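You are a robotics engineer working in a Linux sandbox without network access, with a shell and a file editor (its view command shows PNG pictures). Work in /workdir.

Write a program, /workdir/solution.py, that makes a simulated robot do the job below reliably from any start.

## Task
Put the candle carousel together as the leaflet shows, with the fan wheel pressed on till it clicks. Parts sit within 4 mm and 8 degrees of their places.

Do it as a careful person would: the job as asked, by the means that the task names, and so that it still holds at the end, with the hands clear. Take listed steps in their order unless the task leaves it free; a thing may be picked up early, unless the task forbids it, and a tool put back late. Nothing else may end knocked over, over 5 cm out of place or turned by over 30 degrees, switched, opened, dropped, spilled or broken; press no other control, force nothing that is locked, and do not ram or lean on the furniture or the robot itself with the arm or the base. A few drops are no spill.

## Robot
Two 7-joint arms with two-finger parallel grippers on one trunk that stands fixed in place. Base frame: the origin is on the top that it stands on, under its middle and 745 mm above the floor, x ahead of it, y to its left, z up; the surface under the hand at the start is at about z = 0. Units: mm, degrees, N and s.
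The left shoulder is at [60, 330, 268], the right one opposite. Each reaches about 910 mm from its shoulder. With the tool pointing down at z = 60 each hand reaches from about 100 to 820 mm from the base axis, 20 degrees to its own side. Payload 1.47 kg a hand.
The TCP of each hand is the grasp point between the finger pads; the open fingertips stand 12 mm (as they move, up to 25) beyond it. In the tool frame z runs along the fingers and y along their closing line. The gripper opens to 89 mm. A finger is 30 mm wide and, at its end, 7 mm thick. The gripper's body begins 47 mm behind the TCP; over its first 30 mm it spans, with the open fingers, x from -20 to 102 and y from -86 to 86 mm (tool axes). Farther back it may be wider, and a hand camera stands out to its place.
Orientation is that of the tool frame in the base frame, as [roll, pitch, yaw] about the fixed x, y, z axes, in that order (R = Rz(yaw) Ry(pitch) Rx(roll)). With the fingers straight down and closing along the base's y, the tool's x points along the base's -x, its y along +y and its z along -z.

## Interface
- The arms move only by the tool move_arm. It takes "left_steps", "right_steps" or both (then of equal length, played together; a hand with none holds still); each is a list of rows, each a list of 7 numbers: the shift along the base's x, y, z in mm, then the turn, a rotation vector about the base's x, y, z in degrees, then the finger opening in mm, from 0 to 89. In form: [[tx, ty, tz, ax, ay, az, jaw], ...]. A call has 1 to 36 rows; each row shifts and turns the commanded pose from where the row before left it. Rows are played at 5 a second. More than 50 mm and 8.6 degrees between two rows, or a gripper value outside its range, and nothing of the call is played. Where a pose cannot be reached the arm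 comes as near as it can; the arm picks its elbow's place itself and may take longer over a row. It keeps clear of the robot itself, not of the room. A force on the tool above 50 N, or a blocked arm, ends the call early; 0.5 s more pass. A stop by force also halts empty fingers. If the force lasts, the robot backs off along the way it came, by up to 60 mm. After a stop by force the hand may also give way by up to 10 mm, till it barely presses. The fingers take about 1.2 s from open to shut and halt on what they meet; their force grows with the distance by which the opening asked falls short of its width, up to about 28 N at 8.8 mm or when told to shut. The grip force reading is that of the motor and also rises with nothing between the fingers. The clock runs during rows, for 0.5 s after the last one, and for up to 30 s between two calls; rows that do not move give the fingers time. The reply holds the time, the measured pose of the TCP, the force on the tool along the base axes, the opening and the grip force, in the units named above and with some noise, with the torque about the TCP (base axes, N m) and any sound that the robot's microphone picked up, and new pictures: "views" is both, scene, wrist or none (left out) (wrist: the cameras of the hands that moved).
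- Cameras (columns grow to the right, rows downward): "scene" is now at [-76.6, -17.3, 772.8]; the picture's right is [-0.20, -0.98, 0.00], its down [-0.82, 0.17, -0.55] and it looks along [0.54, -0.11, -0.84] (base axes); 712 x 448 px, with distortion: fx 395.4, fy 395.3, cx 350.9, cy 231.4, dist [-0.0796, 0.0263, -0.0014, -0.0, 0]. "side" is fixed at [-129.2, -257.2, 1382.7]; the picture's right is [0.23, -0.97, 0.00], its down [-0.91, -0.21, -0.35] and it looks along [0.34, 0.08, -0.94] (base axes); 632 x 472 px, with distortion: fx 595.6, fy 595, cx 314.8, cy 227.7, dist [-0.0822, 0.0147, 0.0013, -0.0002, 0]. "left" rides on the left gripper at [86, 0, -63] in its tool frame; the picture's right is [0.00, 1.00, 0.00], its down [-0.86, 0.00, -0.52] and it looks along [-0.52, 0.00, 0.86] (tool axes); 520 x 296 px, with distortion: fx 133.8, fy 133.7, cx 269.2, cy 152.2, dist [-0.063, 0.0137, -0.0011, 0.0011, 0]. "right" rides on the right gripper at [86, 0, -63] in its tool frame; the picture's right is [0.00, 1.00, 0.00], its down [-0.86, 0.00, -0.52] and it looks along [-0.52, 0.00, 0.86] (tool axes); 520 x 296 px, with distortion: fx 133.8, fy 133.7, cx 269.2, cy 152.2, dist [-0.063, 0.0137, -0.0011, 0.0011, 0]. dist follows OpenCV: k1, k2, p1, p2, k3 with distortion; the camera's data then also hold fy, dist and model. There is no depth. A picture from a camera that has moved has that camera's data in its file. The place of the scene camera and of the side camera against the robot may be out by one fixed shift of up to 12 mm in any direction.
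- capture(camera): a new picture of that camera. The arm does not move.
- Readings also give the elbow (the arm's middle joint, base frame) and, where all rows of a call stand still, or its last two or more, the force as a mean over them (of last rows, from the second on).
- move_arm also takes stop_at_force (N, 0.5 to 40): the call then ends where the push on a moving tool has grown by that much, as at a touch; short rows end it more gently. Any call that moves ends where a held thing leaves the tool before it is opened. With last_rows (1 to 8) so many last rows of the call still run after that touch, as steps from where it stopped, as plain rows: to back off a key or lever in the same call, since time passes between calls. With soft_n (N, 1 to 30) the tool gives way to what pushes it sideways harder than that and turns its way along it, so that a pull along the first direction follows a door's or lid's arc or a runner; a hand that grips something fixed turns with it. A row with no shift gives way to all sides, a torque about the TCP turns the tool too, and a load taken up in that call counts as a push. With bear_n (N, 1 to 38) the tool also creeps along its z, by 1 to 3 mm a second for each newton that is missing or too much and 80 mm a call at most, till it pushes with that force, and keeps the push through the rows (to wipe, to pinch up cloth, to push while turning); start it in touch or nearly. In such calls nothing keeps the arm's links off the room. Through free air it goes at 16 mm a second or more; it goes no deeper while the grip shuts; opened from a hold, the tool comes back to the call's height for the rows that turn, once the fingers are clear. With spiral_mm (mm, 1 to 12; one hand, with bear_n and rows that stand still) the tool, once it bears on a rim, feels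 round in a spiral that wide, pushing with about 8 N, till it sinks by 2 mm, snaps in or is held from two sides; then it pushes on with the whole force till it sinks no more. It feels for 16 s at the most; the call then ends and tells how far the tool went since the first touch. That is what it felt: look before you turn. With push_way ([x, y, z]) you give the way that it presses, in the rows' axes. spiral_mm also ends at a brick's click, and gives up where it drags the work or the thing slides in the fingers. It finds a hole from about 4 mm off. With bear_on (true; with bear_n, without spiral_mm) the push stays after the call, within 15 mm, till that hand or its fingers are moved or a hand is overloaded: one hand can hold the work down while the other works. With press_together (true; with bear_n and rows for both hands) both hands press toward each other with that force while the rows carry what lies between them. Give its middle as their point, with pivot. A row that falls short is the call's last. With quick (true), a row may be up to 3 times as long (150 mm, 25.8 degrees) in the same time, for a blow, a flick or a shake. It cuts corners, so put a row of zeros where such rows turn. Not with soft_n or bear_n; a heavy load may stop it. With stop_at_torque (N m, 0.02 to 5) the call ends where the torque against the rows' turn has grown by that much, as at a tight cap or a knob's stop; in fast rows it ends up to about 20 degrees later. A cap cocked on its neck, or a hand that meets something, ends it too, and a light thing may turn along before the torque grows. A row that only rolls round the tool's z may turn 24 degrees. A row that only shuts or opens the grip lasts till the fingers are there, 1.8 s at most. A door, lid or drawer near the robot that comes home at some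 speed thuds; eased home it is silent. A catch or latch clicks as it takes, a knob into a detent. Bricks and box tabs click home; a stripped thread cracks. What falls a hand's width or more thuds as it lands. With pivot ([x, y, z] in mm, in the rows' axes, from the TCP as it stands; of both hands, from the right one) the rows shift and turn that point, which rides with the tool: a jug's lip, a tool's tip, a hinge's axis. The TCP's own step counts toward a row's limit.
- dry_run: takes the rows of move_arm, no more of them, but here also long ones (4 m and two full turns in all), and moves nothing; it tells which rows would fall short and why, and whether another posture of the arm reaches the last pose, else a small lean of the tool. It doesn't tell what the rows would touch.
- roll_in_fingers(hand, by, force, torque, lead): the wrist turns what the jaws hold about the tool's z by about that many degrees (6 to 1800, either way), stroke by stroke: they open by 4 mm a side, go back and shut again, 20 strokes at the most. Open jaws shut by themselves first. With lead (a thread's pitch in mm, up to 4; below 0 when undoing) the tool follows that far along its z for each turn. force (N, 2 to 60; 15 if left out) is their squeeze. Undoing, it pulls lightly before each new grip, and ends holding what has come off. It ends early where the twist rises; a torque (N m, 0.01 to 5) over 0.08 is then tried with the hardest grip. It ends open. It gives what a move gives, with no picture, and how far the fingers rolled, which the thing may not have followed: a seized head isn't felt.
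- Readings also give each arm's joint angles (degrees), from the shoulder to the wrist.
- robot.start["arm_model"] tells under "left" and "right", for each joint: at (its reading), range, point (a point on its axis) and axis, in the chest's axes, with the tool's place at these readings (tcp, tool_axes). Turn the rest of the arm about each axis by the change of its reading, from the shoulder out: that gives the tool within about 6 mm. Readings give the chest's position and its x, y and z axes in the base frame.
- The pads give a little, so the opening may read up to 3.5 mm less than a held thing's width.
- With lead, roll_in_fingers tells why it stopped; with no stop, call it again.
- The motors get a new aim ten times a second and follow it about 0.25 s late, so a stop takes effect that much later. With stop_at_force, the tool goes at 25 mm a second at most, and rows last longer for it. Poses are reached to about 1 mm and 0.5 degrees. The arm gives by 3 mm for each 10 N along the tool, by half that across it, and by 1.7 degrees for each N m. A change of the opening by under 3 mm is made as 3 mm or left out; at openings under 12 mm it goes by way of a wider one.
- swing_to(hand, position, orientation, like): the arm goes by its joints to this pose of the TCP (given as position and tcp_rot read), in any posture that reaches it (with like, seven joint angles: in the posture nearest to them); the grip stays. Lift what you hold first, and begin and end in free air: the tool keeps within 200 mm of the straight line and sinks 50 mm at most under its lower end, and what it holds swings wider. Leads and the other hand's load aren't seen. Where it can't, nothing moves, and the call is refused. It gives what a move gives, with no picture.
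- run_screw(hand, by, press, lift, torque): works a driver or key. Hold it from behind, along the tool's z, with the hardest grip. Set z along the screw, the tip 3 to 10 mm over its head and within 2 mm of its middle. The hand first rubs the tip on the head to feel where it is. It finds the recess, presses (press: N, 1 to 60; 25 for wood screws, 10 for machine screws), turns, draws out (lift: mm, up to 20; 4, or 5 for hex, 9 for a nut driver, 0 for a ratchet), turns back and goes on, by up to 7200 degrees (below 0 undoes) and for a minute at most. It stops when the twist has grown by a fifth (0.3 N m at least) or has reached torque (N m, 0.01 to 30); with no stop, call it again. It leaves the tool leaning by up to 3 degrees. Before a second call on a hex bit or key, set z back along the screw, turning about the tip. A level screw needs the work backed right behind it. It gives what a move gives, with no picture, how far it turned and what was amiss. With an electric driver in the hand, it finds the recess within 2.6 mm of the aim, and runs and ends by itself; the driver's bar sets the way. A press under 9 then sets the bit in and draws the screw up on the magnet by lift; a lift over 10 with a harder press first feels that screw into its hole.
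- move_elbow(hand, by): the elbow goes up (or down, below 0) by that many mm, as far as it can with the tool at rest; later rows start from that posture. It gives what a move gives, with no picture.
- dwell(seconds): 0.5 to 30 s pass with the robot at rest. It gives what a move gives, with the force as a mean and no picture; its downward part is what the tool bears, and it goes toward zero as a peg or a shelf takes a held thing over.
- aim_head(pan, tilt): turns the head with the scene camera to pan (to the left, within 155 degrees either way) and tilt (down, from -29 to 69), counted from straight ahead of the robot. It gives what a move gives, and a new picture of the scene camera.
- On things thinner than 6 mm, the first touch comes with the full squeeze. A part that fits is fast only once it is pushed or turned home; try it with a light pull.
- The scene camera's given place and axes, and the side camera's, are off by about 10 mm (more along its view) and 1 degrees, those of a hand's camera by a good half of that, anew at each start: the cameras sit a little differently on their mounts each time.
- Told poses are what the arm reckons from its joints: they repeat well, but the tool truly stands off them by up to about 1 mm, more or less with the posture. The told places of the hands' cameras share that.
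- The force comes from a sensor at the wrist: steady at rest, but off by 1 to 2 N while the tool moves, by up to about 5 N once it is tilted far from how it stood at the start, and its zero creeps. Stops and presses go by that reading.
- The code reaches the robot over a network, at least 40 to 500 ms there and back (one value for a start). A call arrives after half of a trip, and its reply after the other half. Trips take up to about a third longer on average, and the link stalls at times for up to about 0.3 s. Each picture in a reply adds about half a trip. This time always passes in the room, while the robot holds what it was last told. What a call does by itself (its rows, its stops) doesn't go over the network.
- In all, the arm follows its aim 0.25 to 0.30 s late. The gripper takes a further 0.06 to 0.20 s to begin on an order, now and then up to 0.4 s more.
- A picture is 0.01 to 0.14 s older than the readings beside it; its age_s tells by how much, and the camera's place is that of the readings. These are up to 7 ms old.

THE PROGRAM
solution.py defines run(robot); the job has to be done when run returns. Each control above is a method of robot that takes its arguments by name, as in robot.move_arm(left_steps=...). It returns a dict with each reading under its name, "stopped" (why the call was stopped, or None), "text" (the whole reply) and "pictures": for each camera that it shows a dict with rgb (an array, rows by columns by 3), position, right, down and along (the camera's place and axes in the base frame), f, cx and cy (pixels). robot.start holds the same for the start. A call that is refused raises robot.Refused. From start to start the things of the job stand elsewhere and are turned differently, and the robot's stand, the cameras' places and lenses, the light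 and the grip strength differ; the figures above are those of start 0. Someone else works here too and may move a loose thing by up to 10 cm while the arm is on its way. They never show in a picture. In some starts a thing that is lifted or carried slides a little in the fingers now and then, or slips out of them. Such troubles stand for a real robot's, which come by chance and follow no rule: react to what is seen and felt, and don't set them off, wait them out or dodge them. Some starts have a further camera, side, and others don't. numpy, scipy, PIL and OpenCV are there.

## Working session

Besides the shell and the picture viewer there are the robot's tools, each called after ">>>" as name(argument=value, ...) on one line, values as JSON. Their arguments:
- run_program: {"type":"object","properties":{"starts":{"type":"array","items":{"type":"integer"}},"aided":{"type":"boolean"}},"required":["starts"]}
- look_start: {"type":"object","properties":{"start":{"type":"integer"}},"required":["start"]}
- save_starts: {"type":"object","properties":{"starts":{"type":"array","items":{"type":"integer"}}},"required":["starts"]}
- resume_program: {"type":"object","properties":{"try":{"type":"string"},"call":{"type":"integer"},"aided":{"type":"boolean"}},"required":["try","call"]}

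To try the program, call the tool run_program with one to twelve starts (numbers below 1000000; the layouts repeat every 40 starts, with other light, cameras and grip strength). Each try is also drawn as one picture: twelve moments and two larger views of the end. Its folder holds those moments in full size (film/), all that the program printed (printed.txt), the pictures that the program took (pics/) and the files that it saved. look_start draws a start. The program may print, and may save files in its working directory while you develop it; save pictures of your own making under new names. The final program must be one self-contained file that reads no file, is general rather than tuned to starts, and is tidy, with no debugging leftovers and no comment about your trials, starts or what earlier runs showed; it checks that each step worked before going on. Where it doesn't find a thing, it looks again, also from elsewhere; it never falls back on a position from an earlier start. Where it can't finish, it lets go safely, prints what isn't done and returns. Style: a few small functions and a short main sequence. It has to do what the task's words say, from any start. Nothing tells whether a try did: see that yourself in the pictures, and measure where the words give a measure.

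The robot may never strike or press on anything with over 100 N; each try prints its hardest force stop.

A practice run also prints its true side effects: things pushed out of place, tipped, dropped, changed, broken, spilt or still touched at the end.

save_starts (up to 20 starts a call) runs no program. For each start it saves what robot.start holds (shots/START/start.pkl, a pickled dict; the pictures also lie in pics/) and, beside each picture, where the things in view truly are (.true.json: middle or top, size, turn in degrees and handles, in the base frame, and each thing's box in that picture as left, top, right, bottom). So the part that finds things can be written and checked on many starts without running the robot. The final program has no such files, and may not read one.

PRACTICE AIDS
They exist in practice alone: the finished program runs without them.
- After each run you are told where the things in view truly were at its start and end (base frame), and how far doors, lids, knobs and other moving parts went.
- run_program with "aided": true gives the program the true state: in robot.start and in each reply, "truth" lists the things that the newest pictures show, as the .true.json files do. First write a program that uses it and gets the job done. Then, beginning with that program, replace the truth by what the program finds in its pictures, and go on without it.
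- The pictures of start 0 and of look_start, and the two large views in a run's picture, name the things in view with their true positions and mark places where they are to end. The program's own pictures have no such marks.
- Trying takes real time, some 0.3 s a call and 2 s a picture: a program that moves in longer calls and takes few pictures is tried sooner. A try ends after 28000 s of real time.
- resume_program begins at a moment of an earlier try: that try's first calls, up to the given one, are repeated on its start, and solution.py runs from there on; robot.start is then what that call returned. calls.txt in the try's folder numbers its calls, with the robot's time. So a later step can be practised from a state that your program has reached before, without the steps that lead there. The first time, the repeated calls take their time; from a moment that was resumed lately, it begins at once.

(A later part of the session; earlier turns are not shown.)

```bash
cd /workdir && sed -n 575,680p runs/055_start275/trace.txt | cut -c1-220; cat rv.py
```

```text
 599  778   feel_peg R [ 370.6  -79.6  168.    -0.    -0.  -150. ]
 602  781   insert R L vane [ 370.6  -79.6  168.    -0.    -0.  -150. ]
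 604  785     lower R [ 370.6  -79.6  168.    -0.    -0.  -150. ] -> 0.43
 606  786   confirm R L vane vane[ 370.3  -79.7  168.4   -0.1   -0.1 -149.9] s0.87
 607  787     picture 119 R [ 351.5  -90.   250.7 -179.9    0.    29.9] 
 608  787     picture 120 L [ 304.9   37.9  353.9 -179.8   44.8   99.4] 
 608  788     carousel by wheel [-0.1 -0.1  0.2]
 608  789     levelled vane[ 371.1  -79.   168.6    0.1   -0.7 -150.4] s0.53 -> vane[ 370.8  -79.1  169.2   -0.    -0.  -150.3] s0.60
 608  789     recognise vane [ 370.3  -79.7  168.4   -0.1   -0.1 -149.9] -> vane[ 370.1  -79.5  168.1    0.    -0.  -149.9] s0.58
 608  789     is_seated vane[ 370.1  -79.5  168.1    0.    -0.  -149.9] s0.58 -> True
 608  789 mount vane
 608  789   locate vane
 608  789     look_closer vane[ 198.2 -318.7    3.   -77.2   -4.2  -97.6] s0.71
 614  793       picture 121 R [ 224.6 -366.   118.5  179.9   29.9    3.9] 
 618  795       picture 122 R [ 200.6 -427.9  160.8 -179.9   30.   -95.7] 
 618  796       levelled vane[ 199.7 -318.5    3.9  -77.6   -4.1  -97.8] s0.81 -> vane[ 199.7 -318.5    3.9  -77.6   -4.1  -97.8] s0.81
 618  796       recognise vane [ 198.2 -318.7    3.   -77.2   -4.2  -97.6] -> vane[ 199.7 -318.5    3.9  -77.6   -4.1  -97.8] s0.81
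 618  796      -> vane[ 199.7 -318.5    3.9  -77.6   -4.1  -97.8] s0.81
 618  796    -> vane[ 199.7 -318.5    3.9  -77.6   -4.1  -97.8] s0.81
 618  796   is_seated vane[ 199.7 -318.5    3.9  -77.6   -4.1  -97.8] s0.81 -> False
 618  796   pick_up vane[ 199.7 -318.5    3.9  -77.6   -4.1  -97.8] s0.81 vane
 618  807     plan_pick vane[ 199.7 -318.5    3.9  -77.6   -4.1  -97.8] s0.81 vane -> cost 13.2 w2 tip[83.1 -4.8 13.2] z[-0.6  0.7  0.4] lean 52 R
 618  807     take R vane[ 199.7 -318.5    3.9  -77.6   -4.1  -97.8] s0.81 cost 13.2 w2 tip[83.1 -4.8 13.2] z[-0.6  0.7  0.4] lean 52
 622  811       picture 123 R [ 157.4 -440.    62.2 -132.2   24.7  -69.4] 
 622  811       fit take [-0.4 -1.  -0.  -0.   0.   0.7] 0.29
 625  813       hold R w1.6 [ 0.8  0.3 -0.8 -0.3 -0.5 -0.5] 
 627  815     load vane 0.20 [-0.1  0.3  0.2]
 627  815   hover R vane
 627  815   hand_over R vane
 631  821     take L vane[ 431.  -340.2   96.9  -54.6  -49.5  -47.5] s0.81 cost 2.2 w10 tip[22.   0.  13.8] z[ 0.  0. -1.] lean 68
 637  827       picture 124 L [ 465.5 -280.7  144.3 -125.5   49.6  132. ] 
 638  828       picture 125 R [ 457.5 -381.3  183.9 -139.6  -24.1   -7.8] 
 638  829       hold R w1.6 [ 0.3  0.5  1.2 -0.1  0.5 -0. ] 
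 638  829       measure_held R -> 
 638  829       fit take [-0.   0.4  0.2 -1.3  0.2 -0.1] 0.31
 640  831       the left forearm leant on something, up to 15 N
 640  831       SHORT L [ 3.8 -0.7  6.8 -0.4 -0.3  0.3] [43.2 53.1  4.4 74.1 85.2 54.4 92.3]
 641  833       the left forearm leant on something, up to 14 N
 641  833       SHORT L [-3.9  0.7 -7.4  0.3  0.3 -0.1] [39.9 48.6  4.2 81.2 84.5 57.3 90.1]
 641  833       !! take the fingers missed the vane: they stood at 24 mm
 641  833     !! hand_over the fingers missed the vane: they stood at 24 mm
 641  833   !! mount the fingers missed the vane: they stood at 24 mm
 641  833 mount vane
 641  833   hover R vane
 641  833   hand_over R vane
 648  844     take L vane[421.4 156.  127.7 -69.7 -52.   -0.4] s0.81 cost 2.2 w10 tip[22.   0.  13.8] z[ 0.  0. -1.] lean 78
 652  848       picture 126 L [ 412.6  233.1  161.3 -110.    51.8  179.7] 
 653  849       picture 127 R [ 464.6  153.   218.8 -149.6  -20.1   31.6] 
 653  850       hold R w1.6 [-0.9 -0.9 -0.8 -0.  -0.1 -0.1] 
 653  850       measure_held R -> 
 653  850       fit take [-0.1  0.3 -0.  -0.2 -0.2  0.5] 0.55
 656  853       hold L w9.9 [ 0.5  0.7 -1.  -0.2 -0.6 -0. ] 
 660  856   hover L vane
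 665  861     watchers L [351.5 -48.4 206.3 180.   -0.2 -30. ] -> L R
 666  862     picture 128 L [ 351.3  -48.7  234.2 -179.8   -0.2  -30.1] 
 667  863     picture 129 R [ 349.8 -174.4  353.6 -179.8   45.   -83.3] 
 667  864     carousel by wheel [ 0.2 -0.4  0.1]
 667  864     fit register [-0.1  0.1  0.  -0.   0.  -0. ] 0.62
 667  864     fit register [ 0.  -0.4 -0.  -0.   0.   0. ] 0.58
 667  865     hold L w9.9 [-0.8 -0.2  0.7  0.1  0.7 -0.1] 
 667  865     measure_held L -> 
 667  865    -> [370.6 -60.1 168.    0.   -0.  150.3] L R
 667  865   feel_peg L [370.6 -60.1 168.    0.   -0.  150.3]
 669  867     stopped: move_arm stopped in row 10 (left hand): the force on the tool changed by as much as was asked; the commanded pose now lies on the row's line, as far along as t
 670  868   insert L R vane [370.6 -60.1 168.    0.   -0.  150.3]
 672  871     stopped: move_arm stopped in row 24 (left hand): the force on the tool changed by as much as was asked; the commanded pose now lies on the row's line, as far along as t
 672  871     lower L [370.6 -60.1 168.    0.   -0.  150.3] -> 0.35
 674  873   confirm L R vane vane[370.7 -59.6 168.4   0.1  -0.3 150.6] s0.81
 675  874     picture 130 L [352.8 -49.5 249.6 179.8   0.8 -29.6] 
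 676  874     picture 131 R [ 349.8 -174.4  353.6 -179.9   45.   -83.3] 
 676  875     carousel by wheel [-0.  0.  0.]
 676  876     levelled vane[369.2 -57.5 167.7  -3.3   0.1 150.8] s0.64 -> vane[369.3 -59.1 167.7  -0.    0.  150.4] s0.65
 676  876     recognise vane [370.7 -59.6 168.4   0.1  -0.3 150.6] -> vane[370.4 -59.9 168.   -0.   -0.  150.3] s0.66
 676  876     is_seated vane[370.4 -59.9 168.   -0.   -0.  150.3] s0.66 -> True
 676  876 mount vane
 676  876   locate vane
 676  876     look_closer vane[ 571.2 -420.3    4.8  -76.2   -3.4   52.2] s0.72
 681  881       picture 132 R [ 577.7 -353.8  122.2 -179.7   30.   119.2] 
 686  884       picture 133 R [ 577.2 -384.3  122.7 -180.    30.  -120.6] 
 686  885       levelled vane[ 572.  -420.8    3.6  -76.2   -3.9   52.8] s0.78 -> vane[ 572.  -420.8    3.6  -76.2   -3.9   52.8] s0.78
 686  885       recognise vane [ 571.2 -420.3    4.8  -76.2   -3.4   52.2] -> vane[ 572.  -420.8    3.6  -76.2   -3.9   52.8] s0.78
 686  885      -> vane[ 572.  -420.8    3.6  -76.2   -3.9   52.8] s0.78
 686  885    -> vane[ 572.  -420.8    3.6  -76.2   -3.9   52.8] s0.78
 686  885   is_seated vane[ 572.  -420.8    3.6  -76.2   -3.9   52.8] s0.78 -> False
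 686  885   pick_up vane[ 572.  -420.8    3.6  -76.2   -3.9   52.8] s0.78 vane
 686  897     plan_pick vane[ 572.  -420.8    3.6  -76.2   -3.9   52.8] s0.78 vane -> cost 6.7 w14 tip[52.  5. 16.] z[ 0.  1. -0.] lean 14 R
 686  897     take R vane[ 572.  -420.8    3.6  -76.2   -3.9   52.8] s0.78 cost 6.7 w14 tip[52.  5. 16.] z[ 0.  1. -0.] lean 14
 691  902       picture 134 R [ 601.9 -384.5   80.1 -166.    -3.9   52.8] 
 691  902       fit take [-0.4 -0.4 -0.  -0.  -0.1  0.1] 0.59
 694  904       hold R w13.1 [-0.6 -0.1  0.  -0.1 -0.  -0.1] 
 696  906     load vane 0.30 [-0.1 -0.2  0.3]
 696  906   hover R vane
 696  906   hand_over R vane
 700  914     take L vane[210.1 163.6 302.  -63.1 -10.  -12.1] s0.78 cost 3.7 w10 tip[12.   0.  13.8] z[ 0.  0. -1.] lean 64
 705  919       picture 135 L [ 229.8  233.4  340.3 -116.8   10.   167.9] 
 706  920       picture 136 R [ 257.4  157.8  335.5 -152.8   -9.9  -12.2] 
 706  921       hold R w13.1 [ 0.6  0.3 -0.4 -0.4  0.5 -0.1] 
 706  921       measure_held R -> 
 706  921       fit take [ 0.2 -0.1  0.3 -1.   0.  -0.5] 0.47
 709  925       hold L w10.3 [ 0.1 -0.5 -0.1  1.1  0.2  0.3] 
 713  929   hover L vane
 717  936     watchers L [ 415.4  -53.4  206.7  179.8   -0.1 -149.6] -> L R
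 718  937     picture 137 L [ 415.6  -53.1  235.1 -180.    -0.2 -149.5] 
 719  938     picture 138 R [ 503.3 -163.8  353.5 -179.8   44.9  -66.7] 
 719  938     carousel by wheel [ 0.4 -0.  -0. ]
 719  938     fit register [ 0.1  0.1  0.  -0.  -0.   0. ] 0.71
# offline view of a development run
from fake import *
_src=open('/workdir/src/x_dev.py').read(); exec(_src[_src.index('def snap'):_src.index('class Proxy')])
class Run:
    def __init__(s,name):
        s.name=name; s.n=int(name.split('start')[1]); s.pics={}; s.states=[]; s.calls=[]; f=open(f'/workdir/runs/{name}/data.pkl','rb')
        try:
            while 1:
                r=pickle.load(f)
                if r[0]=='pic': s.pics[r[1]]=r
                elif r[0]=='call': s.calls.append(r)
                else: s.states.append(r)
        except (EOFError,pickle.UnpicklingError): pass
        s.robot=Fake(s.n%40)
    def cell(s,st): c=Cell(s.robot); restore(c,st); return c
    def state(s,call,name=None): return s.cell([r for r in s.states if r[2]==call and name in(None,r[1])][0][4])
    def pic(s,k,cell=None):
        _,_,call,side,d,png,st,truth=s.pics[k]; c=s.cell(st); a=c.arms[side=='right']
        p=Picture(dict(d,rgb=cv2.imdecode(png,1)),a); p.truth=truth; p.n=k
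        if cell: p.arm=cell.arms[side=='right']
        return c,p
def draw(c,p,things,size=400,pad=12,box=None,lines=True,gain=None,views=None):
    px=np.concatenate([p.project(placed(t.pose,t.shape.corners))[0] for t in things]) if box is None else np.array(box)
    lo=np.maximum(px.min(0)-pad,0).astype(int); hi=np.minimum(px.max(0)+pad,p.size).astype(int)
    if (hi-lo).min()<5: return np.zeros((10,10,3),np.uint8)
    sc=size/(hi-lo).max(); im=p.rgb[lo[1]:hi[1],lo[0]:hi[0],::-1].astype(float); gain=gain or 235/np.percentile(im,99.5)
    im=cv2.resize((255*(im*gain/255).clip(0,1)**.8).astype(np.uint8),None,fx=sc,fy=sc,interpolation=cv2.INTER_CUBIC)
    for t in things if lines else ():
        own=[x for x in c.things()+[a.held for a in c.arms if a.held] if x.kind==t.kind and apart(x.pose,t.pose)<15]
        o=c.views([p],t if t in own or not own else own[0])[0].outline(t.shape,t.pose)
        if o is None: continue
        for uv in o[1]: cv2.circle(im,tuple(((uv-lo+.5)*sc-.5).round().astype(int).tolist()),0 if sc<4.5 else 1,(255,255,0),-1)
    im=im[::-1,::-1].copy(); cv2.putText(im,str(p.n),(3,14),0,.5,(255,255,255)); return im
def tile(ims,cols,out='/workdir/v/m.png'):
    h=max(i.shape[0] for i in ims);w=max(i.shape[1] for i in ims)
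    rows=-(-len(ims)//cols);M=np.zeros((rows*h,cols*w,3),np.uint8)
    for k,i in enumerate(ims): M[k//cols*h:k//cols*h+i.shape[0],k%cols*w:k%cols*w+i.shape[1]]=i
    cv2.imwrite(out,M)
def plan_view(c,extra=(),scale=.55,arms=True):
    im=np.full((int(900*scale),int(1500*scale),3),255,np.uint8)
    def px(P): return np.c_[(750-P[:,1])*scale,(800-P[:,0])*scale].astype(int)
    def dots(P,col):
        q=px(P); ok=(q>=0).all(1)&(q[:,0]<im.shape[1])&(q[:,1]<im.shape[0]); im[q[ok,1],q[ok,0]]=col
    cv2.rectangle(im,tuple(px(c.high[None])[0].tolist()),tuple(px(c.low[None])[0].tolist()),(0,0,0))
    for t in c.fixed: dots(t.points(),(170,170,170))
    for t in c.built: dots(t.points(),(0,150,0))
    for t in c.loose: dots(t.points(),(0,0,255))
    for a in c.arms if arms else (): dots(a.body(a.joints),(255,100,0))
    for P in extra: dots(P,(255,0,255))
    return im
```

```bash
cd /workdir && cat src/p0_geometry.py src/p3_arm.py src/p4_cell.py
```

```text
"""Put the candle carousel together.

Every part has a shape model. The hand cameras find it and fit that shape to their
pictures; a grasp is chosen that is free both where the part lies and where it goes.
The part is measured again in the fingers, felt into its hole, and checked by eye.
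Units are mm, degrees and N. A pose is a 4 x 4 matrix in the robot's base frame.
"""
import collections
import functools
import itertools

import cv2
import numpy as np
from scipy.linalg import block_diag
from scipy.spatial import cKDTree
from scipy.spatial.distance import cdist
from scipy.spatial.transform import Rotation

UP, FLAT = np.array([0., 0., 1.]), np.array([1., 1., 0.])
CHANCE = np.random.default_rng(0)


class Trouble(Exception):
    """A step did not work; its part has to be looked for and tried again."""


class NoWay(Trouble):
    """No free way leads a hand to its goal."""


def attempt(action, *arguments, tries=1):
    """Carry out an action. Returns whether it worked."""
    for _ in range(tries):
        try:
            action(*arguments)
            return True
        except Trouble as trouble:
            print('Trouble:', trouble)
    return False


# ---------------------------------------------------------------- geometry

def pose(position=(0, 0, 0), rotvec=(0, 0, 0)):
    """One pose, or a stack of them, from positions and rotation vectors in degrees."""
    position, rotvec = np.broadcast_arrays(np.array(position, float), np.array(rotvec, float))
    result = np.zeros(position.shape[:-1] + (4, 4))
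    turns = Rotation.from_rotvec(np.radians(rotvec).reshape(-1, 3)).as_matrix()
    result[..., :3, :3] = turns.reshape(position.shape + (3,))
    result[..., :3, 3] = position
    result[..., 3, 3] = 1
    return result


def turn(axis, degrees):
    return pose(rotvec=np.multiply.outer(degrees, np.eye(3)['xyz'.index(axis)]))


def ring(radius, height, angles):
    return turn('z', angles) @ pose((radius, 0, height))


def shifted(poses, offset):
    result = np.array(poses, float)
    result[..., :3, 3] += offset
    return result


def raised(poses, height):
    return shifted(poses, height * UP)


def backed(tools, distance):
    return shifted(tools, -distance * tools[..., :3, 2])


def nudged(poses, step):
    """Shift poses by step[:3] and turn them about their own origin by step[3:]."""
    result = pose(rotvec=step[..., 3:]) @ poses
    result[..., :3, 3] = poses[..., :3, 3] + step[..., :3]
    return result


def step_between(start, end):
    """The step that nudges start into end."""
    turns = end[..., :3, :3] @ np.swapaxes(start[..., :3, :3], -1, -2)
    rotvec = Rotation.from_matrix(turns.reshape(-1, 3, 3)).as_rotvec(degrees=True)
    return np.concatenate([end[..., :3, 3] - start[..., :3, 3], rotvec.reshape(turns.shape[:-1])], -1)


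def apart(first, second):
    return length(first[..., :3, 3] - second[..., :3, 3])


def likeness(poses, other, distance):
    """1 for the same pose, fading over this distance and some 15 degrees."""
    return np.exp(-(apart(poses, other) / distance) ** 2 - 7 * ((poses - other)[..., :3, :3] ** 2).sum((-1, -2)))


def angle(first, second):
    return np.degrees(np.arccos((first * second).sum(-1).clip(-1, 1)))


def bearing(vectors):
    return np.degrees(np.arctan2(vectors[..., 1], vectors[..., 0]))


def placed(poses, points):
    """Points given in the frame of each pose, in the outer frame."""
    return points @ np.swapaxes(poses[..., :3, :3], -1, -2) + poses[..., None, :3, 3]


def local(poses, points):
    """Points given in the outer frame, in the frame of each pose."""
    return (points - poses[..., None, :3, 3]) @ poses[..., :3, :3]


def length(vectors):
    return np.linalg.norm(vectors, axis=-1)


def unit(vectors):
    return vectors / (length(vectors)[..., None] + 1e-9)


def inverse(poses):
    return np.linalg.inv(poses)


def pointing_down(yaw, tilt=0):
    """Tool orientation: camera toward yaw, fingers tilted toward the camera's side."""
    return turn('z', yaw) @ turn('x', 180) @ turn('y', tilt)


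# ---------------------------------------------------------------- arms

LINK_RADIUS = 60
BALL = LINK_RADIUS * unit(CHANCE.normal(size=(60, 3)))


class Arm:
    """One arm: its readings, its kinematics and its plain moves."""

    def __init__(self, robot, side):
        self.robot, self.side = robot, side
        self.sign = 1 if side == 'left' else -1
        model = robot.start['arm_model'][side]
        chest = np.eye(4)
        chest[:3] = np.c_[np.transpose(robot.start['chest axes']), robot.start['chest position']]
        self.zero = np.array(model['at'], float)
        self.limits = np.array(model['range'], float).T
        self.limits[0, [1, 5]] = -80, 5  # The elbow stays high and the wrist never flips.
        self.pivots = placed(chest, np.array(model['point'], float))
        self.axes = unit(np.array(model['axis'], float) @ chest[:3, :3].T)
        self.flange = np.eye(4)
        self.flange[:3] = np.c_[np.transpose(model['tool_axes']), model['tcp']]
        self.flange = chest @ self.flange
        self.mount_error = np.eye(4)
        self.table_colour = self.wall = self.other = self.held = self.grip = self.tare = None
        self.jaw, self.clicks, self.setbacks = 89., 0, []
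        self.read(robot.start)
        self.goal = self.tool

    def read(self, reply, aim=np.eye(4)):
        """Take in a reply. The hand's aim is steadier than its reading, so moves start from it where the two agree."""
        self.tool = pose(reply[self.side + '_position'])
        self.tool[:3, :3] = Rotation.from_euler('xyz', reply[self.side + '_tcp_rot'], degrees=True).as_matrix()
        self.aim = aim if length(step_between(aim, self.tool)) < 1.3 and not reply['stopped'] else self.tool
        self.force = np.array(reply[self.side + '_wrist_force'], float)
        self.width = reply[self.side + '_gripper_width']
        self.joints = np.array(reply[self.side + '_joint angles'], float)
        self.clicks += any(sound in reply['text'].partition('heard')[2] for sound in ('snap', 'click'))
        if self.held:
            self.held.pose = self.tool @ inverse(self.grip.tool)
            if self.width < max(self.grip.width - 5, self.grip.width / 3) or 'left the tool' in str(reply['stopped']):
                part, self.held = self.held, None
                part.pose = raised(part.pose, -part.points()[:, 2].min())
                raise Trouble(f'the {part.kind} slipped out')
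        return reply

    def hold(self, part, where):
        """Take note that the hand holds a part, which has this pose now."""
        self.held, part.pose = part, where
        self.grip = self.grip._replace(tool=inverse(where) @ self.tool)

    def chain(self, joints):
        """Tool poses, joint places and joint axes for a stack of joint angles."""
        frame, places, axes = np.tile(np.eye(4), (len(joints), 1, 1)), [], []
        turns = pose(rotvec=(joints - self.zero).T[..., None] * self.axes[:, None])
        for pivot, axis, joint in zip(self.pivots, self.axes, turns):
            places.append(placed(frame, pivot[None])[:, 0])
            axes.append(frame[:, :3, :3] @ axis)
            frame = frame @ shifted(joint, pivot - joint[:, :3, :3] @ pivot)
        return frame @ self.flange, np.stack(places, 1), np.stack(axes, 1)

    def spine(self, joints):
        """Points along the middle of the links, from the elbow to the wrist."""
        tools, places, axes = self.chain(joints)
        elbow, wrist, along = places[:, 3], places[:, 4], axes[:, 4]
        bend = wrist + ((elbow - wrist) * along).sum(1, keepdims=True) * along
        housing = elbow - 45 * axes[:, 3], elbow + 45 * axes[:, 3]
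        return np.stack([places[:, 2], *housing, *np.linspace(bend, wrist, 9), backed(tools, 235)[:, :3, 3]], 1)

    def marks(self, joints):
        """Points along the upper arm, and points on the hand, for a stack of joint angles."""
        tools, places, _ = self.chain(joints)
        upper = np.linspace(places[:, 0], places[:, 2], 5, axis=1)
        hand = placed(tools, np.array([(0, 0, 0), (0, 0, -120), (0, 0, -235), (75, 0, -80)]))
        return np.concatenate([upper, upper[:, :1] - 80 * UP], 1), np.concatenate([hand, places[:, 4:5]], 1)

    def hand(self):
        return Thing('hand', self.tool, shape=hand_shape(round(self.width)))

    def body(self, joints):
        """Points all over the arm in this posture; as it stands, with its load."""
        if joints is self.joints:
            load = [thing.points() for thing in (self.hand(), self.held) if thing]
        else:
            load = [placed(self.chain(joints[None])[0][0], hand_shape(89).skin)]
        spine = self.spine(joints[None])[0]
        spine = np.r_[spine, np.linspace(self.pivots[0], spine[0], 6)]
        return np.concatenate([*(spine[:, None] + BALL), *load])

    def follow(self, goals, joints, rounds=25):
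        """Joint angles for the goals, from these on, and how strained each posture is. The elbow shuns the wall."""
        weights = np.array([1, 1, 1, 5, 5, 5, .2])
        for _ in range(rounds):
            tools, places, axes = self.chain(joints)
            beyond = (self.sign * (places[:, 2, 1:2] - self.wall) + LINK_RADIUS + 50).clip(0)
            error = np.c_[step_between(tools, goals), -self.sign * beyond] * weights
            levers = np.radians(np.cross(axes, tools[:, None, :3, 3] - places))
            elbow = np.radians(np.cross(axes, places[:, 2:3] - places))[..., 1] * (np.arange(7) < 2) * (beyond > 0)
            jacobian = np.dstack([levers, axes, elbow]) * weights
            tight = joints - np.clip(joints, self.limits[0] + 25, self.limits[1] - 25)
            stiffness = .2 + (tight / 15) ** 2
            pull = jacobian @ error[..., None] - (stiffness * tight / 3 + .1 * joints * (np.arange(7) == 2))[..., None]
            change = np.linalg.solve(jacobian @ np.swapaxes(jacobian, 1, 2) + stiffness[..., None] * np.eye(7), pull)[..., 0]
            change *= 25 / np.maximum(25, abs(change).max(1, keepdims=True))
            joints = np.clip(joints + change, self.limits[0] + 6, self.limits[1] - 6)
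        wrist = (abs(joints[:, 4]) - 80).clip(0) / 4 + (45 - joints[:, 5]).clip(0) + abs(joints[:, 6]) / 50
        strain = length(tight) + .5 * abs(joints[:, 2]) + wrist
        return joints, np.where(length(error[:, :6]) < 4, strain, np.inf)

    def reach(self, goals):
        """The least strained elbow-up posture for each goal, and its strain."""
        heading = bearing(backed(goals, 150)[:, :3, 3] - self.pivots[0])
        twist = (bearing(goals[:, :3, 1]) - heading + 270) % 360 - 180
        seeds = np.array([[0, -10, 0, 120, roll, bend, 0] for roll, bend in ((0, 60), (70, 55), (-70, 55))])
        seeds = seeds[:, None] + self.sign * (np.outer(-heading, np.eye(7)[0]) + np.outer(.9 * twist, np.eye(7)[6]))
        joints, strain = self.follow(np.tile(goals, (3, 1, 1)), seeds.reshape(-1, 7))
        best = strain.reshape(3, -1).argmin(0) * len(goals) + np.arange(len(goals))
        return joints[best], strain[best]

    def play(self, steps, **options):
        rows = [[*map(float, step), float(self.jaw)] for step in steps]
        try:
            reply = self.robot.move_arm(**{self.side + '_steps': rows}, **options)
        except self.robot.Refused as refusal:
            raise Trouble(f'the robot refused a move: {refusal}') from refusal
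        return self.read(reply, functools.reduce(nudged, np.array(steps), self.aim))

    def glide(self, goal, pace=35, **options):
        """Move along a straight line. Returns why the move was stopped, if it was."""
        step = step_between(self.aim, goal)
        count = int(max(length(step[:3]) / pace, length(step[3:]) / 8)) + 1
        for first in range(0, count, 36):
            stopped = self.play([step / count] * min(36, count - first), **options)['stopped']
            if stopped:
                return stopped
        return None

    def approach(self, goal):
        """Move slowly to a pose close by that has to be reached."""
        for _ in range(2):
            if not self.glide(goal, pace=12) and apart(self.tool, goal) < 1.3:
                return
        if apart(self.tool, goal) > 2.5:
            raise Trouble(f'the {self.side} hand did not get to its place')

    def arrived(self, goal, stopped):
        if stopped:
            raise Trouble(f'the {self.side} hand was held up: {stopped}')
        return length(step_between(self.tool, goal)) < 5

    def cross(self, goal):
        """Move along a straight line that is taken to be free. Returns whether the robot went all the way."""
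        return self.arrived(goal, length(step_between(self.tool, goal)) > 3 and self.glide(goal))

    def swing(self, joints):
        """Move by the joints, in short stretches so that the way is the planned one. Returns whether that worked."""
        for posture in np.linspace(self.joints, joints, int(abs(joints - self.joints)[:6].max() / 50) + 2)[1:]:
            way = self.chain(np.linspace(self.joints, posture, int(abs(posture - self.joints).sum() / 16) + 2))[0]
            angles = Rotation.from_matrix((way[-1] @ turn('x', .02))[:3, :3]).as_euler('xyz', degrees=True)
            try:
                reply = self.robot.swing_to(hand=self.side, position=way[-1, :3, 3].tolist(),
                                            orientation=angles.tolist(), like=posture.tolist())
                arrived = self.arrived(way[-1], self.read(reply, way[-1])['stopped'])
            except self.robot.Refused:
                arrived = all(map(self.cross, way[1:]))
            if not arrived:
                return False
        return True

    def lift_elbow(self):
        self.read(self.robot.move_elbow(hand=self.side, by=200))

    def rest(self, **options):
        return self.play(np.zeros((2, 6)), **options)

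    def set_jaw(self, jaw):
        if jaw != self.jaw:
            self.jaw = jaw
            self.play(np.zeros((3, 6)))

    def picture(self):
        reply = self.rest(views='wrist')
        self.tare = self.force
        return Picture(reply['pictures'][self.side], self)

    def load(self):
        """How much more the hand bears than at its last picture."""
        self.rest()
        return (self.tare - self.force)[2]


# ---------------------------------------------------------------- the cell, and moving about in it

class Cell:
    """The two arms and what is known of the things around them."""

    def __init__(self, robot):
        self.robot = robot
        self.arms = left, right = Arm(robot, 'left'), Arm(robot, 'right')
        left.other, right.other = right, left
        self.fixed, self.built, self.loose = [Thing('robot', np.eye(4))], [], []
        self.table = None
        self.set_walls(670, 490, -660)

    def set_walls(self, far, left, right):
        self.low, self.high = np.array([-900., right, -6]), np.array([far, left, 2000.])
        self.arms[0].wall, self.arms[1].wall = left, right

    def things(self, but=None):
        held = [arm.held for arm in self.arms if arm.held]
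        return [thing for thing in self.fixed + self.built + self.loose if thing is not but and thing not in held]

    def middle(self):
        return (self.low[1] + self.high[1]) / 2

    def over_table(self, height):
        """Two corners of the box in which parts may lie."""
        return (20, self.low[1], 0), (*self.high[:2], height)

    def part(self, kind):
        return next(thing for thing in self.built + self.fixed if thing.kind == kind)

    def holder(self):
        return next((arm for arm in self.arms if arm.held), None)

    def nearer_arm(self, point):
        return self.arms[int(point[1] < self.middle())]

    def parking(self, arm):
        tool = pose((270, self.middle() + arm.sign * min(430, self.high[1] - self.middle() - 140), 400)) @ pointing_down(0)
        return tool, arm.reach(tool[None])[0][0]

    def room(self, arm, but=None, parked=True):
        """The room for an arm, with the other arm parked or else as it stands."""
        posture = self.parking(arm.other)[1] if parked else arm.other.joints
        points = np.concatenate([arm.other.body(posture)] + [thing.points() for thing in self.things(but)])
        return Room(points, self.low, self.high, posture)

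    def views(self, pictures, but=None):
        """The pictures, with all else that is known to be in them."""
        things = self.things(but) + [arm.held for arm in self.arms if arm.held not in (None, but)]
        return [View(picture, things + [picture.arm.other.hand()], self.table) for picture in pictures]


class Room:
    """Points to keep clear of, within walls, and the other arm's posture. Gaps count up to FAR."""
    FAR = 35
    BERTH = 175  # The robot lets no hand come nearer than this to the middle of the other upper arm.

    def __init__(self, points, low=-np.inf, high=np.inf, posture=None):
        self.columns, self.low, self.high, self.posture = np.ascontiguousarray(points.T, np.float32), low, high, posture
        self.tree = cKDTree(points, balanced_tree=False)

    def wall_gap(self, points):
        return np.minimum(points - self.low, self.high - points).min((-1, -2))

    def gap(self, points, radius=0):
        nearest = self.tree.query(points, distance_upper_bound=self.FAR + radius)[0].min(-1)
        return np.minimum(np.minimum(nearest, self.wall_gap(points)) - radius, self.FAR)

    def hand_gap(self, tools, jaw):
        boxes, corners = hand_boxes(jaw), placed(tools, hand_corners(jaw))
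        gaps = np.minimum(self.wall_gap(corners), self.FAR)
        points = within(self.columns, corners, self.FAR)
        middles, halves = np.float32([boxes.mean(2).T, np.ptp(boxes, axis=2).T / 2])[..., None]
        for k in np.flatnonzero(gaps > 0):
            tool = np.float32(tools[k, :3])
            near = within(tool[:, :3].T @ (points - tool[:, 3:]), np.swapaxes(boxes, 1, 2), gaps[k])
            beyond = np.maximum(abs(near[:, None] - middles) - halves, 0) ** 2
            gaps[k] = np.sqrt(sum(beyond).min(initial=gaps[k] ** 2))
        return gaps

    def link_gap(self, arm, joints):
        pairs = zip(arm.marks(joints), arm.other.marks(self.posture[None])[::-1])
        berths = [length(own[:, :, None] - others).min((1, 2)) - self.BERTH for own, others in pairs]
        spine, drift = arm.spine(joints), 3 * (-48 - joints[:, 1]).clip(0, 15)  # A folded arm swings its elbow out by itself.
        return np.min([self.gap(spine, LINK_RADIUS), self.wall_gap(spine) - LINK_RADIUS - drift, *berths], 0)

    def arm_gap(self, arm, tools, joints):
        return np.minimum(self.hand_gap(tools, arm.width), self.link_gap(arm, joints))

    def load_gap(self, arm, tools):
        """The gap of the hand together with what it holds."""
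        gaps = self.hand_gap(tools, arm.width)
        if arm.held:
            gaps = np.minimum(gaps, self.gap(placed(tools @ inverse(arm.grip.tool), arm.held.shape.skin[::5])))
        return gaps


def within(columns, corners, margin):
    """Of some points, given as columns, those inside the box around the corners."""
    corners = np.float32(corners).reshape(-1, 3, 1)
    return columns.compress(((columns > corners.min(0) - margin) & (columns < corners.max(0) + margin)).all(0), 1)


def lowest(arm, tool):
    """The height of the lowest point of the hand and its load."""
    points = hand_corners(arm.width)
    if arm.held:
        points = np.r_[points, local(arm.grip.tool, arm.held.shape.corners)]
    return placed(tool, points)[:, 2].min()


class Router:
    """Finds an arm's way to a goal: a straight move into the open, one or more swings, and a straight move in."""

    def __init__(self, cell, arm, goal, joints):
        self.arm, self.room, self.ends = arm, cell.room(arm, parked=False), ((arm.tool, arm.joints), (goal, joints))
        self.link_margin = min(*self.room.link_gap(arm, np.array([arm.joints, joints])) - 8, 10)
        self.inside = np.array([320, cell.middle() + 150 * arm.sign, 0])

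    def way_out(self, end, posture, level, pull):
        """A pose in the open, at least this high, that a free straight line joins with the given one; and its posture."""
        arm, room = self.arm, self.room
        margin = min(room.load_gap(arm, end[None])[0] - 2, 8)
        for aside in np.r_[np.outer((0, -70, -150), end[:3, 2]), ring(80, 0, range(0, 360, 60))[:, :3, 3]]:
            top = shifted(end, aside + pull * (self.inside - end[:3, 3] * FLAT))
            top = raised(top, max(0, level - lowest(arm, top)))
            leg = np.linspace(end, top, int(apart(end, top) / 12) + 2)
            if room.load_gap(arm, top[None])[0] > 25 and all(room.load_gap(arm, tool[None])[0] > margin for tool in leg):
                joints, strain = arm.follow(top[None], posture[None], 12)
                if np.isfinite(strain[0]) and room.link_gap(arm, np.linspace(posture, joints[0], 4)).min() > self.link_margin:
                    return top, joints[0]
        return None

    def can_swing(self, first, last):
        distance = apart(*self.arm.chain(np.array([first, last]))[0])
        swing = np.linspace(first, last, int(max(distance / 25, abs(last - first).max() / 10)) + 2)
        return (self.room.link_gap(self.arm, swing).min() > self.link_margin
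                and self.room.load_gap(self.arm, self.arm.chain(swing)[0]).min() > 25)

    def roundabout(self, exits, entries):
        """The way with the fewest swings through some random postures in the open."""
        places = self.inside + CHANCE.uniform((-190, -300, 220), (220, 300, 560), (70, 3))
        joints, strain = self.arm.reach(pose(places) @ pointing_down(*CHANCE.uniform((-110, -20), (110, 20), (70, 2)).T))
        stops, ways = joints[strain < 20], [(top, [posture]) for top, posture in exits]
        for top, postures in ways:
            for _, last in entries:
                if self.can_swing(postures[-1], last):
                    return top, postures[1:] + [last]
            reached = np.array([self.can_swing(postures[-1], stop) for stop in stops], bool)
            ways += [(top, postures + [stop]) for stop in stops[reached]]
            stops = stops[~reached]
        return None

    def way(self, detour):
        """The pose that ends the first straight move and the postures to swing to, as low and direct as can be."""
        exits, entries = [], []
        for level, pull in itertools.product(range(100, 400, 55), (0, .3, .6)[detour:]):
            out, back = (self.way_out(end, posture, level, pull) for end, posture in self.ends)
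            if out and back and self.can_swing(out[1], back[1]):
                return out[0], [back[1]]
            exits += [out] * bool(out)
            entries += [back] * bool(back)
        return entries and self.roundabout(exits[::-2], entries[::-4])


def travel(cell, arm, goal, joints):
    """Bring a hand to a pose without touching anything. Where the robot balks, a wider way is tried."""
    arm.goal, joints = goal, arm.follow(goal[None], joints[None], 12)[0][0]
    if cell.room(arm).load_gap(arm, goal[None])[0] <= 0:
        raise NoWay(f'the goal of the {arm.side} hand is not free')
    for detour in range(3):
        way = Router(cell, arm, goal, joints).way(detour)
        if way and not (arm.cross(way[0]) and all(map(arm.swing, way[1]))):
            continue
        if way and arm.cross(goal):
            return
        break
    raise NoWay(f'no free way for the {arm.side} hand')


def park(cell, arm):
    """Take an arm out of the way. If the other arm hems it in, that one goes first."""
    tool, joints = cell.parking(arm)
    if apart(arm.tool, tool) > 20:
        try:
            travel(cell, arm, tool, joints)
        except NoWay:
            travel(cell, arm.other, *cell.parking(arm.other))
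            travel(cell, arm, tool, joints)


def unfold(cell, arm):
    """From the start to the parking place: the wrist unwinds and the elbow comes up. One that sticks out comes up first."""
    if abs(arm.joints[2]) > 85:
        arm.lift_elbow()
        arm.cross(raised(arm.tool, 380 - arm.tool[2, 3]))
        if not arm.swing(arm.reach(arm.tool[None])[0][0]) or abs(arm.joints[2]) > 85:
            raise Trouble(f'the {arm.side} elbow does not come up')
    arm.cross(shifted(arm.tool, (-40, 0, 360 - arm.tool[2, 3])))
    unwound = arm.chain(arm.joints[None] * [1, 1, 1, 1, 1, 1, .2])[0][0]
    arm.cross(shifted(unwound, cell.parking(arm)[0][:3, 3] - unwound[:3, 3]))
    arm.lift_elbow()


def go(cell, arm, goal, joints=None):
    """Travel to a pose, with the other arm out of the way."""
    park(cell, arm.other)
    travel(cell, arm, goal, arm.reach(goal[None])[0][0] if joints is None else joints)
```

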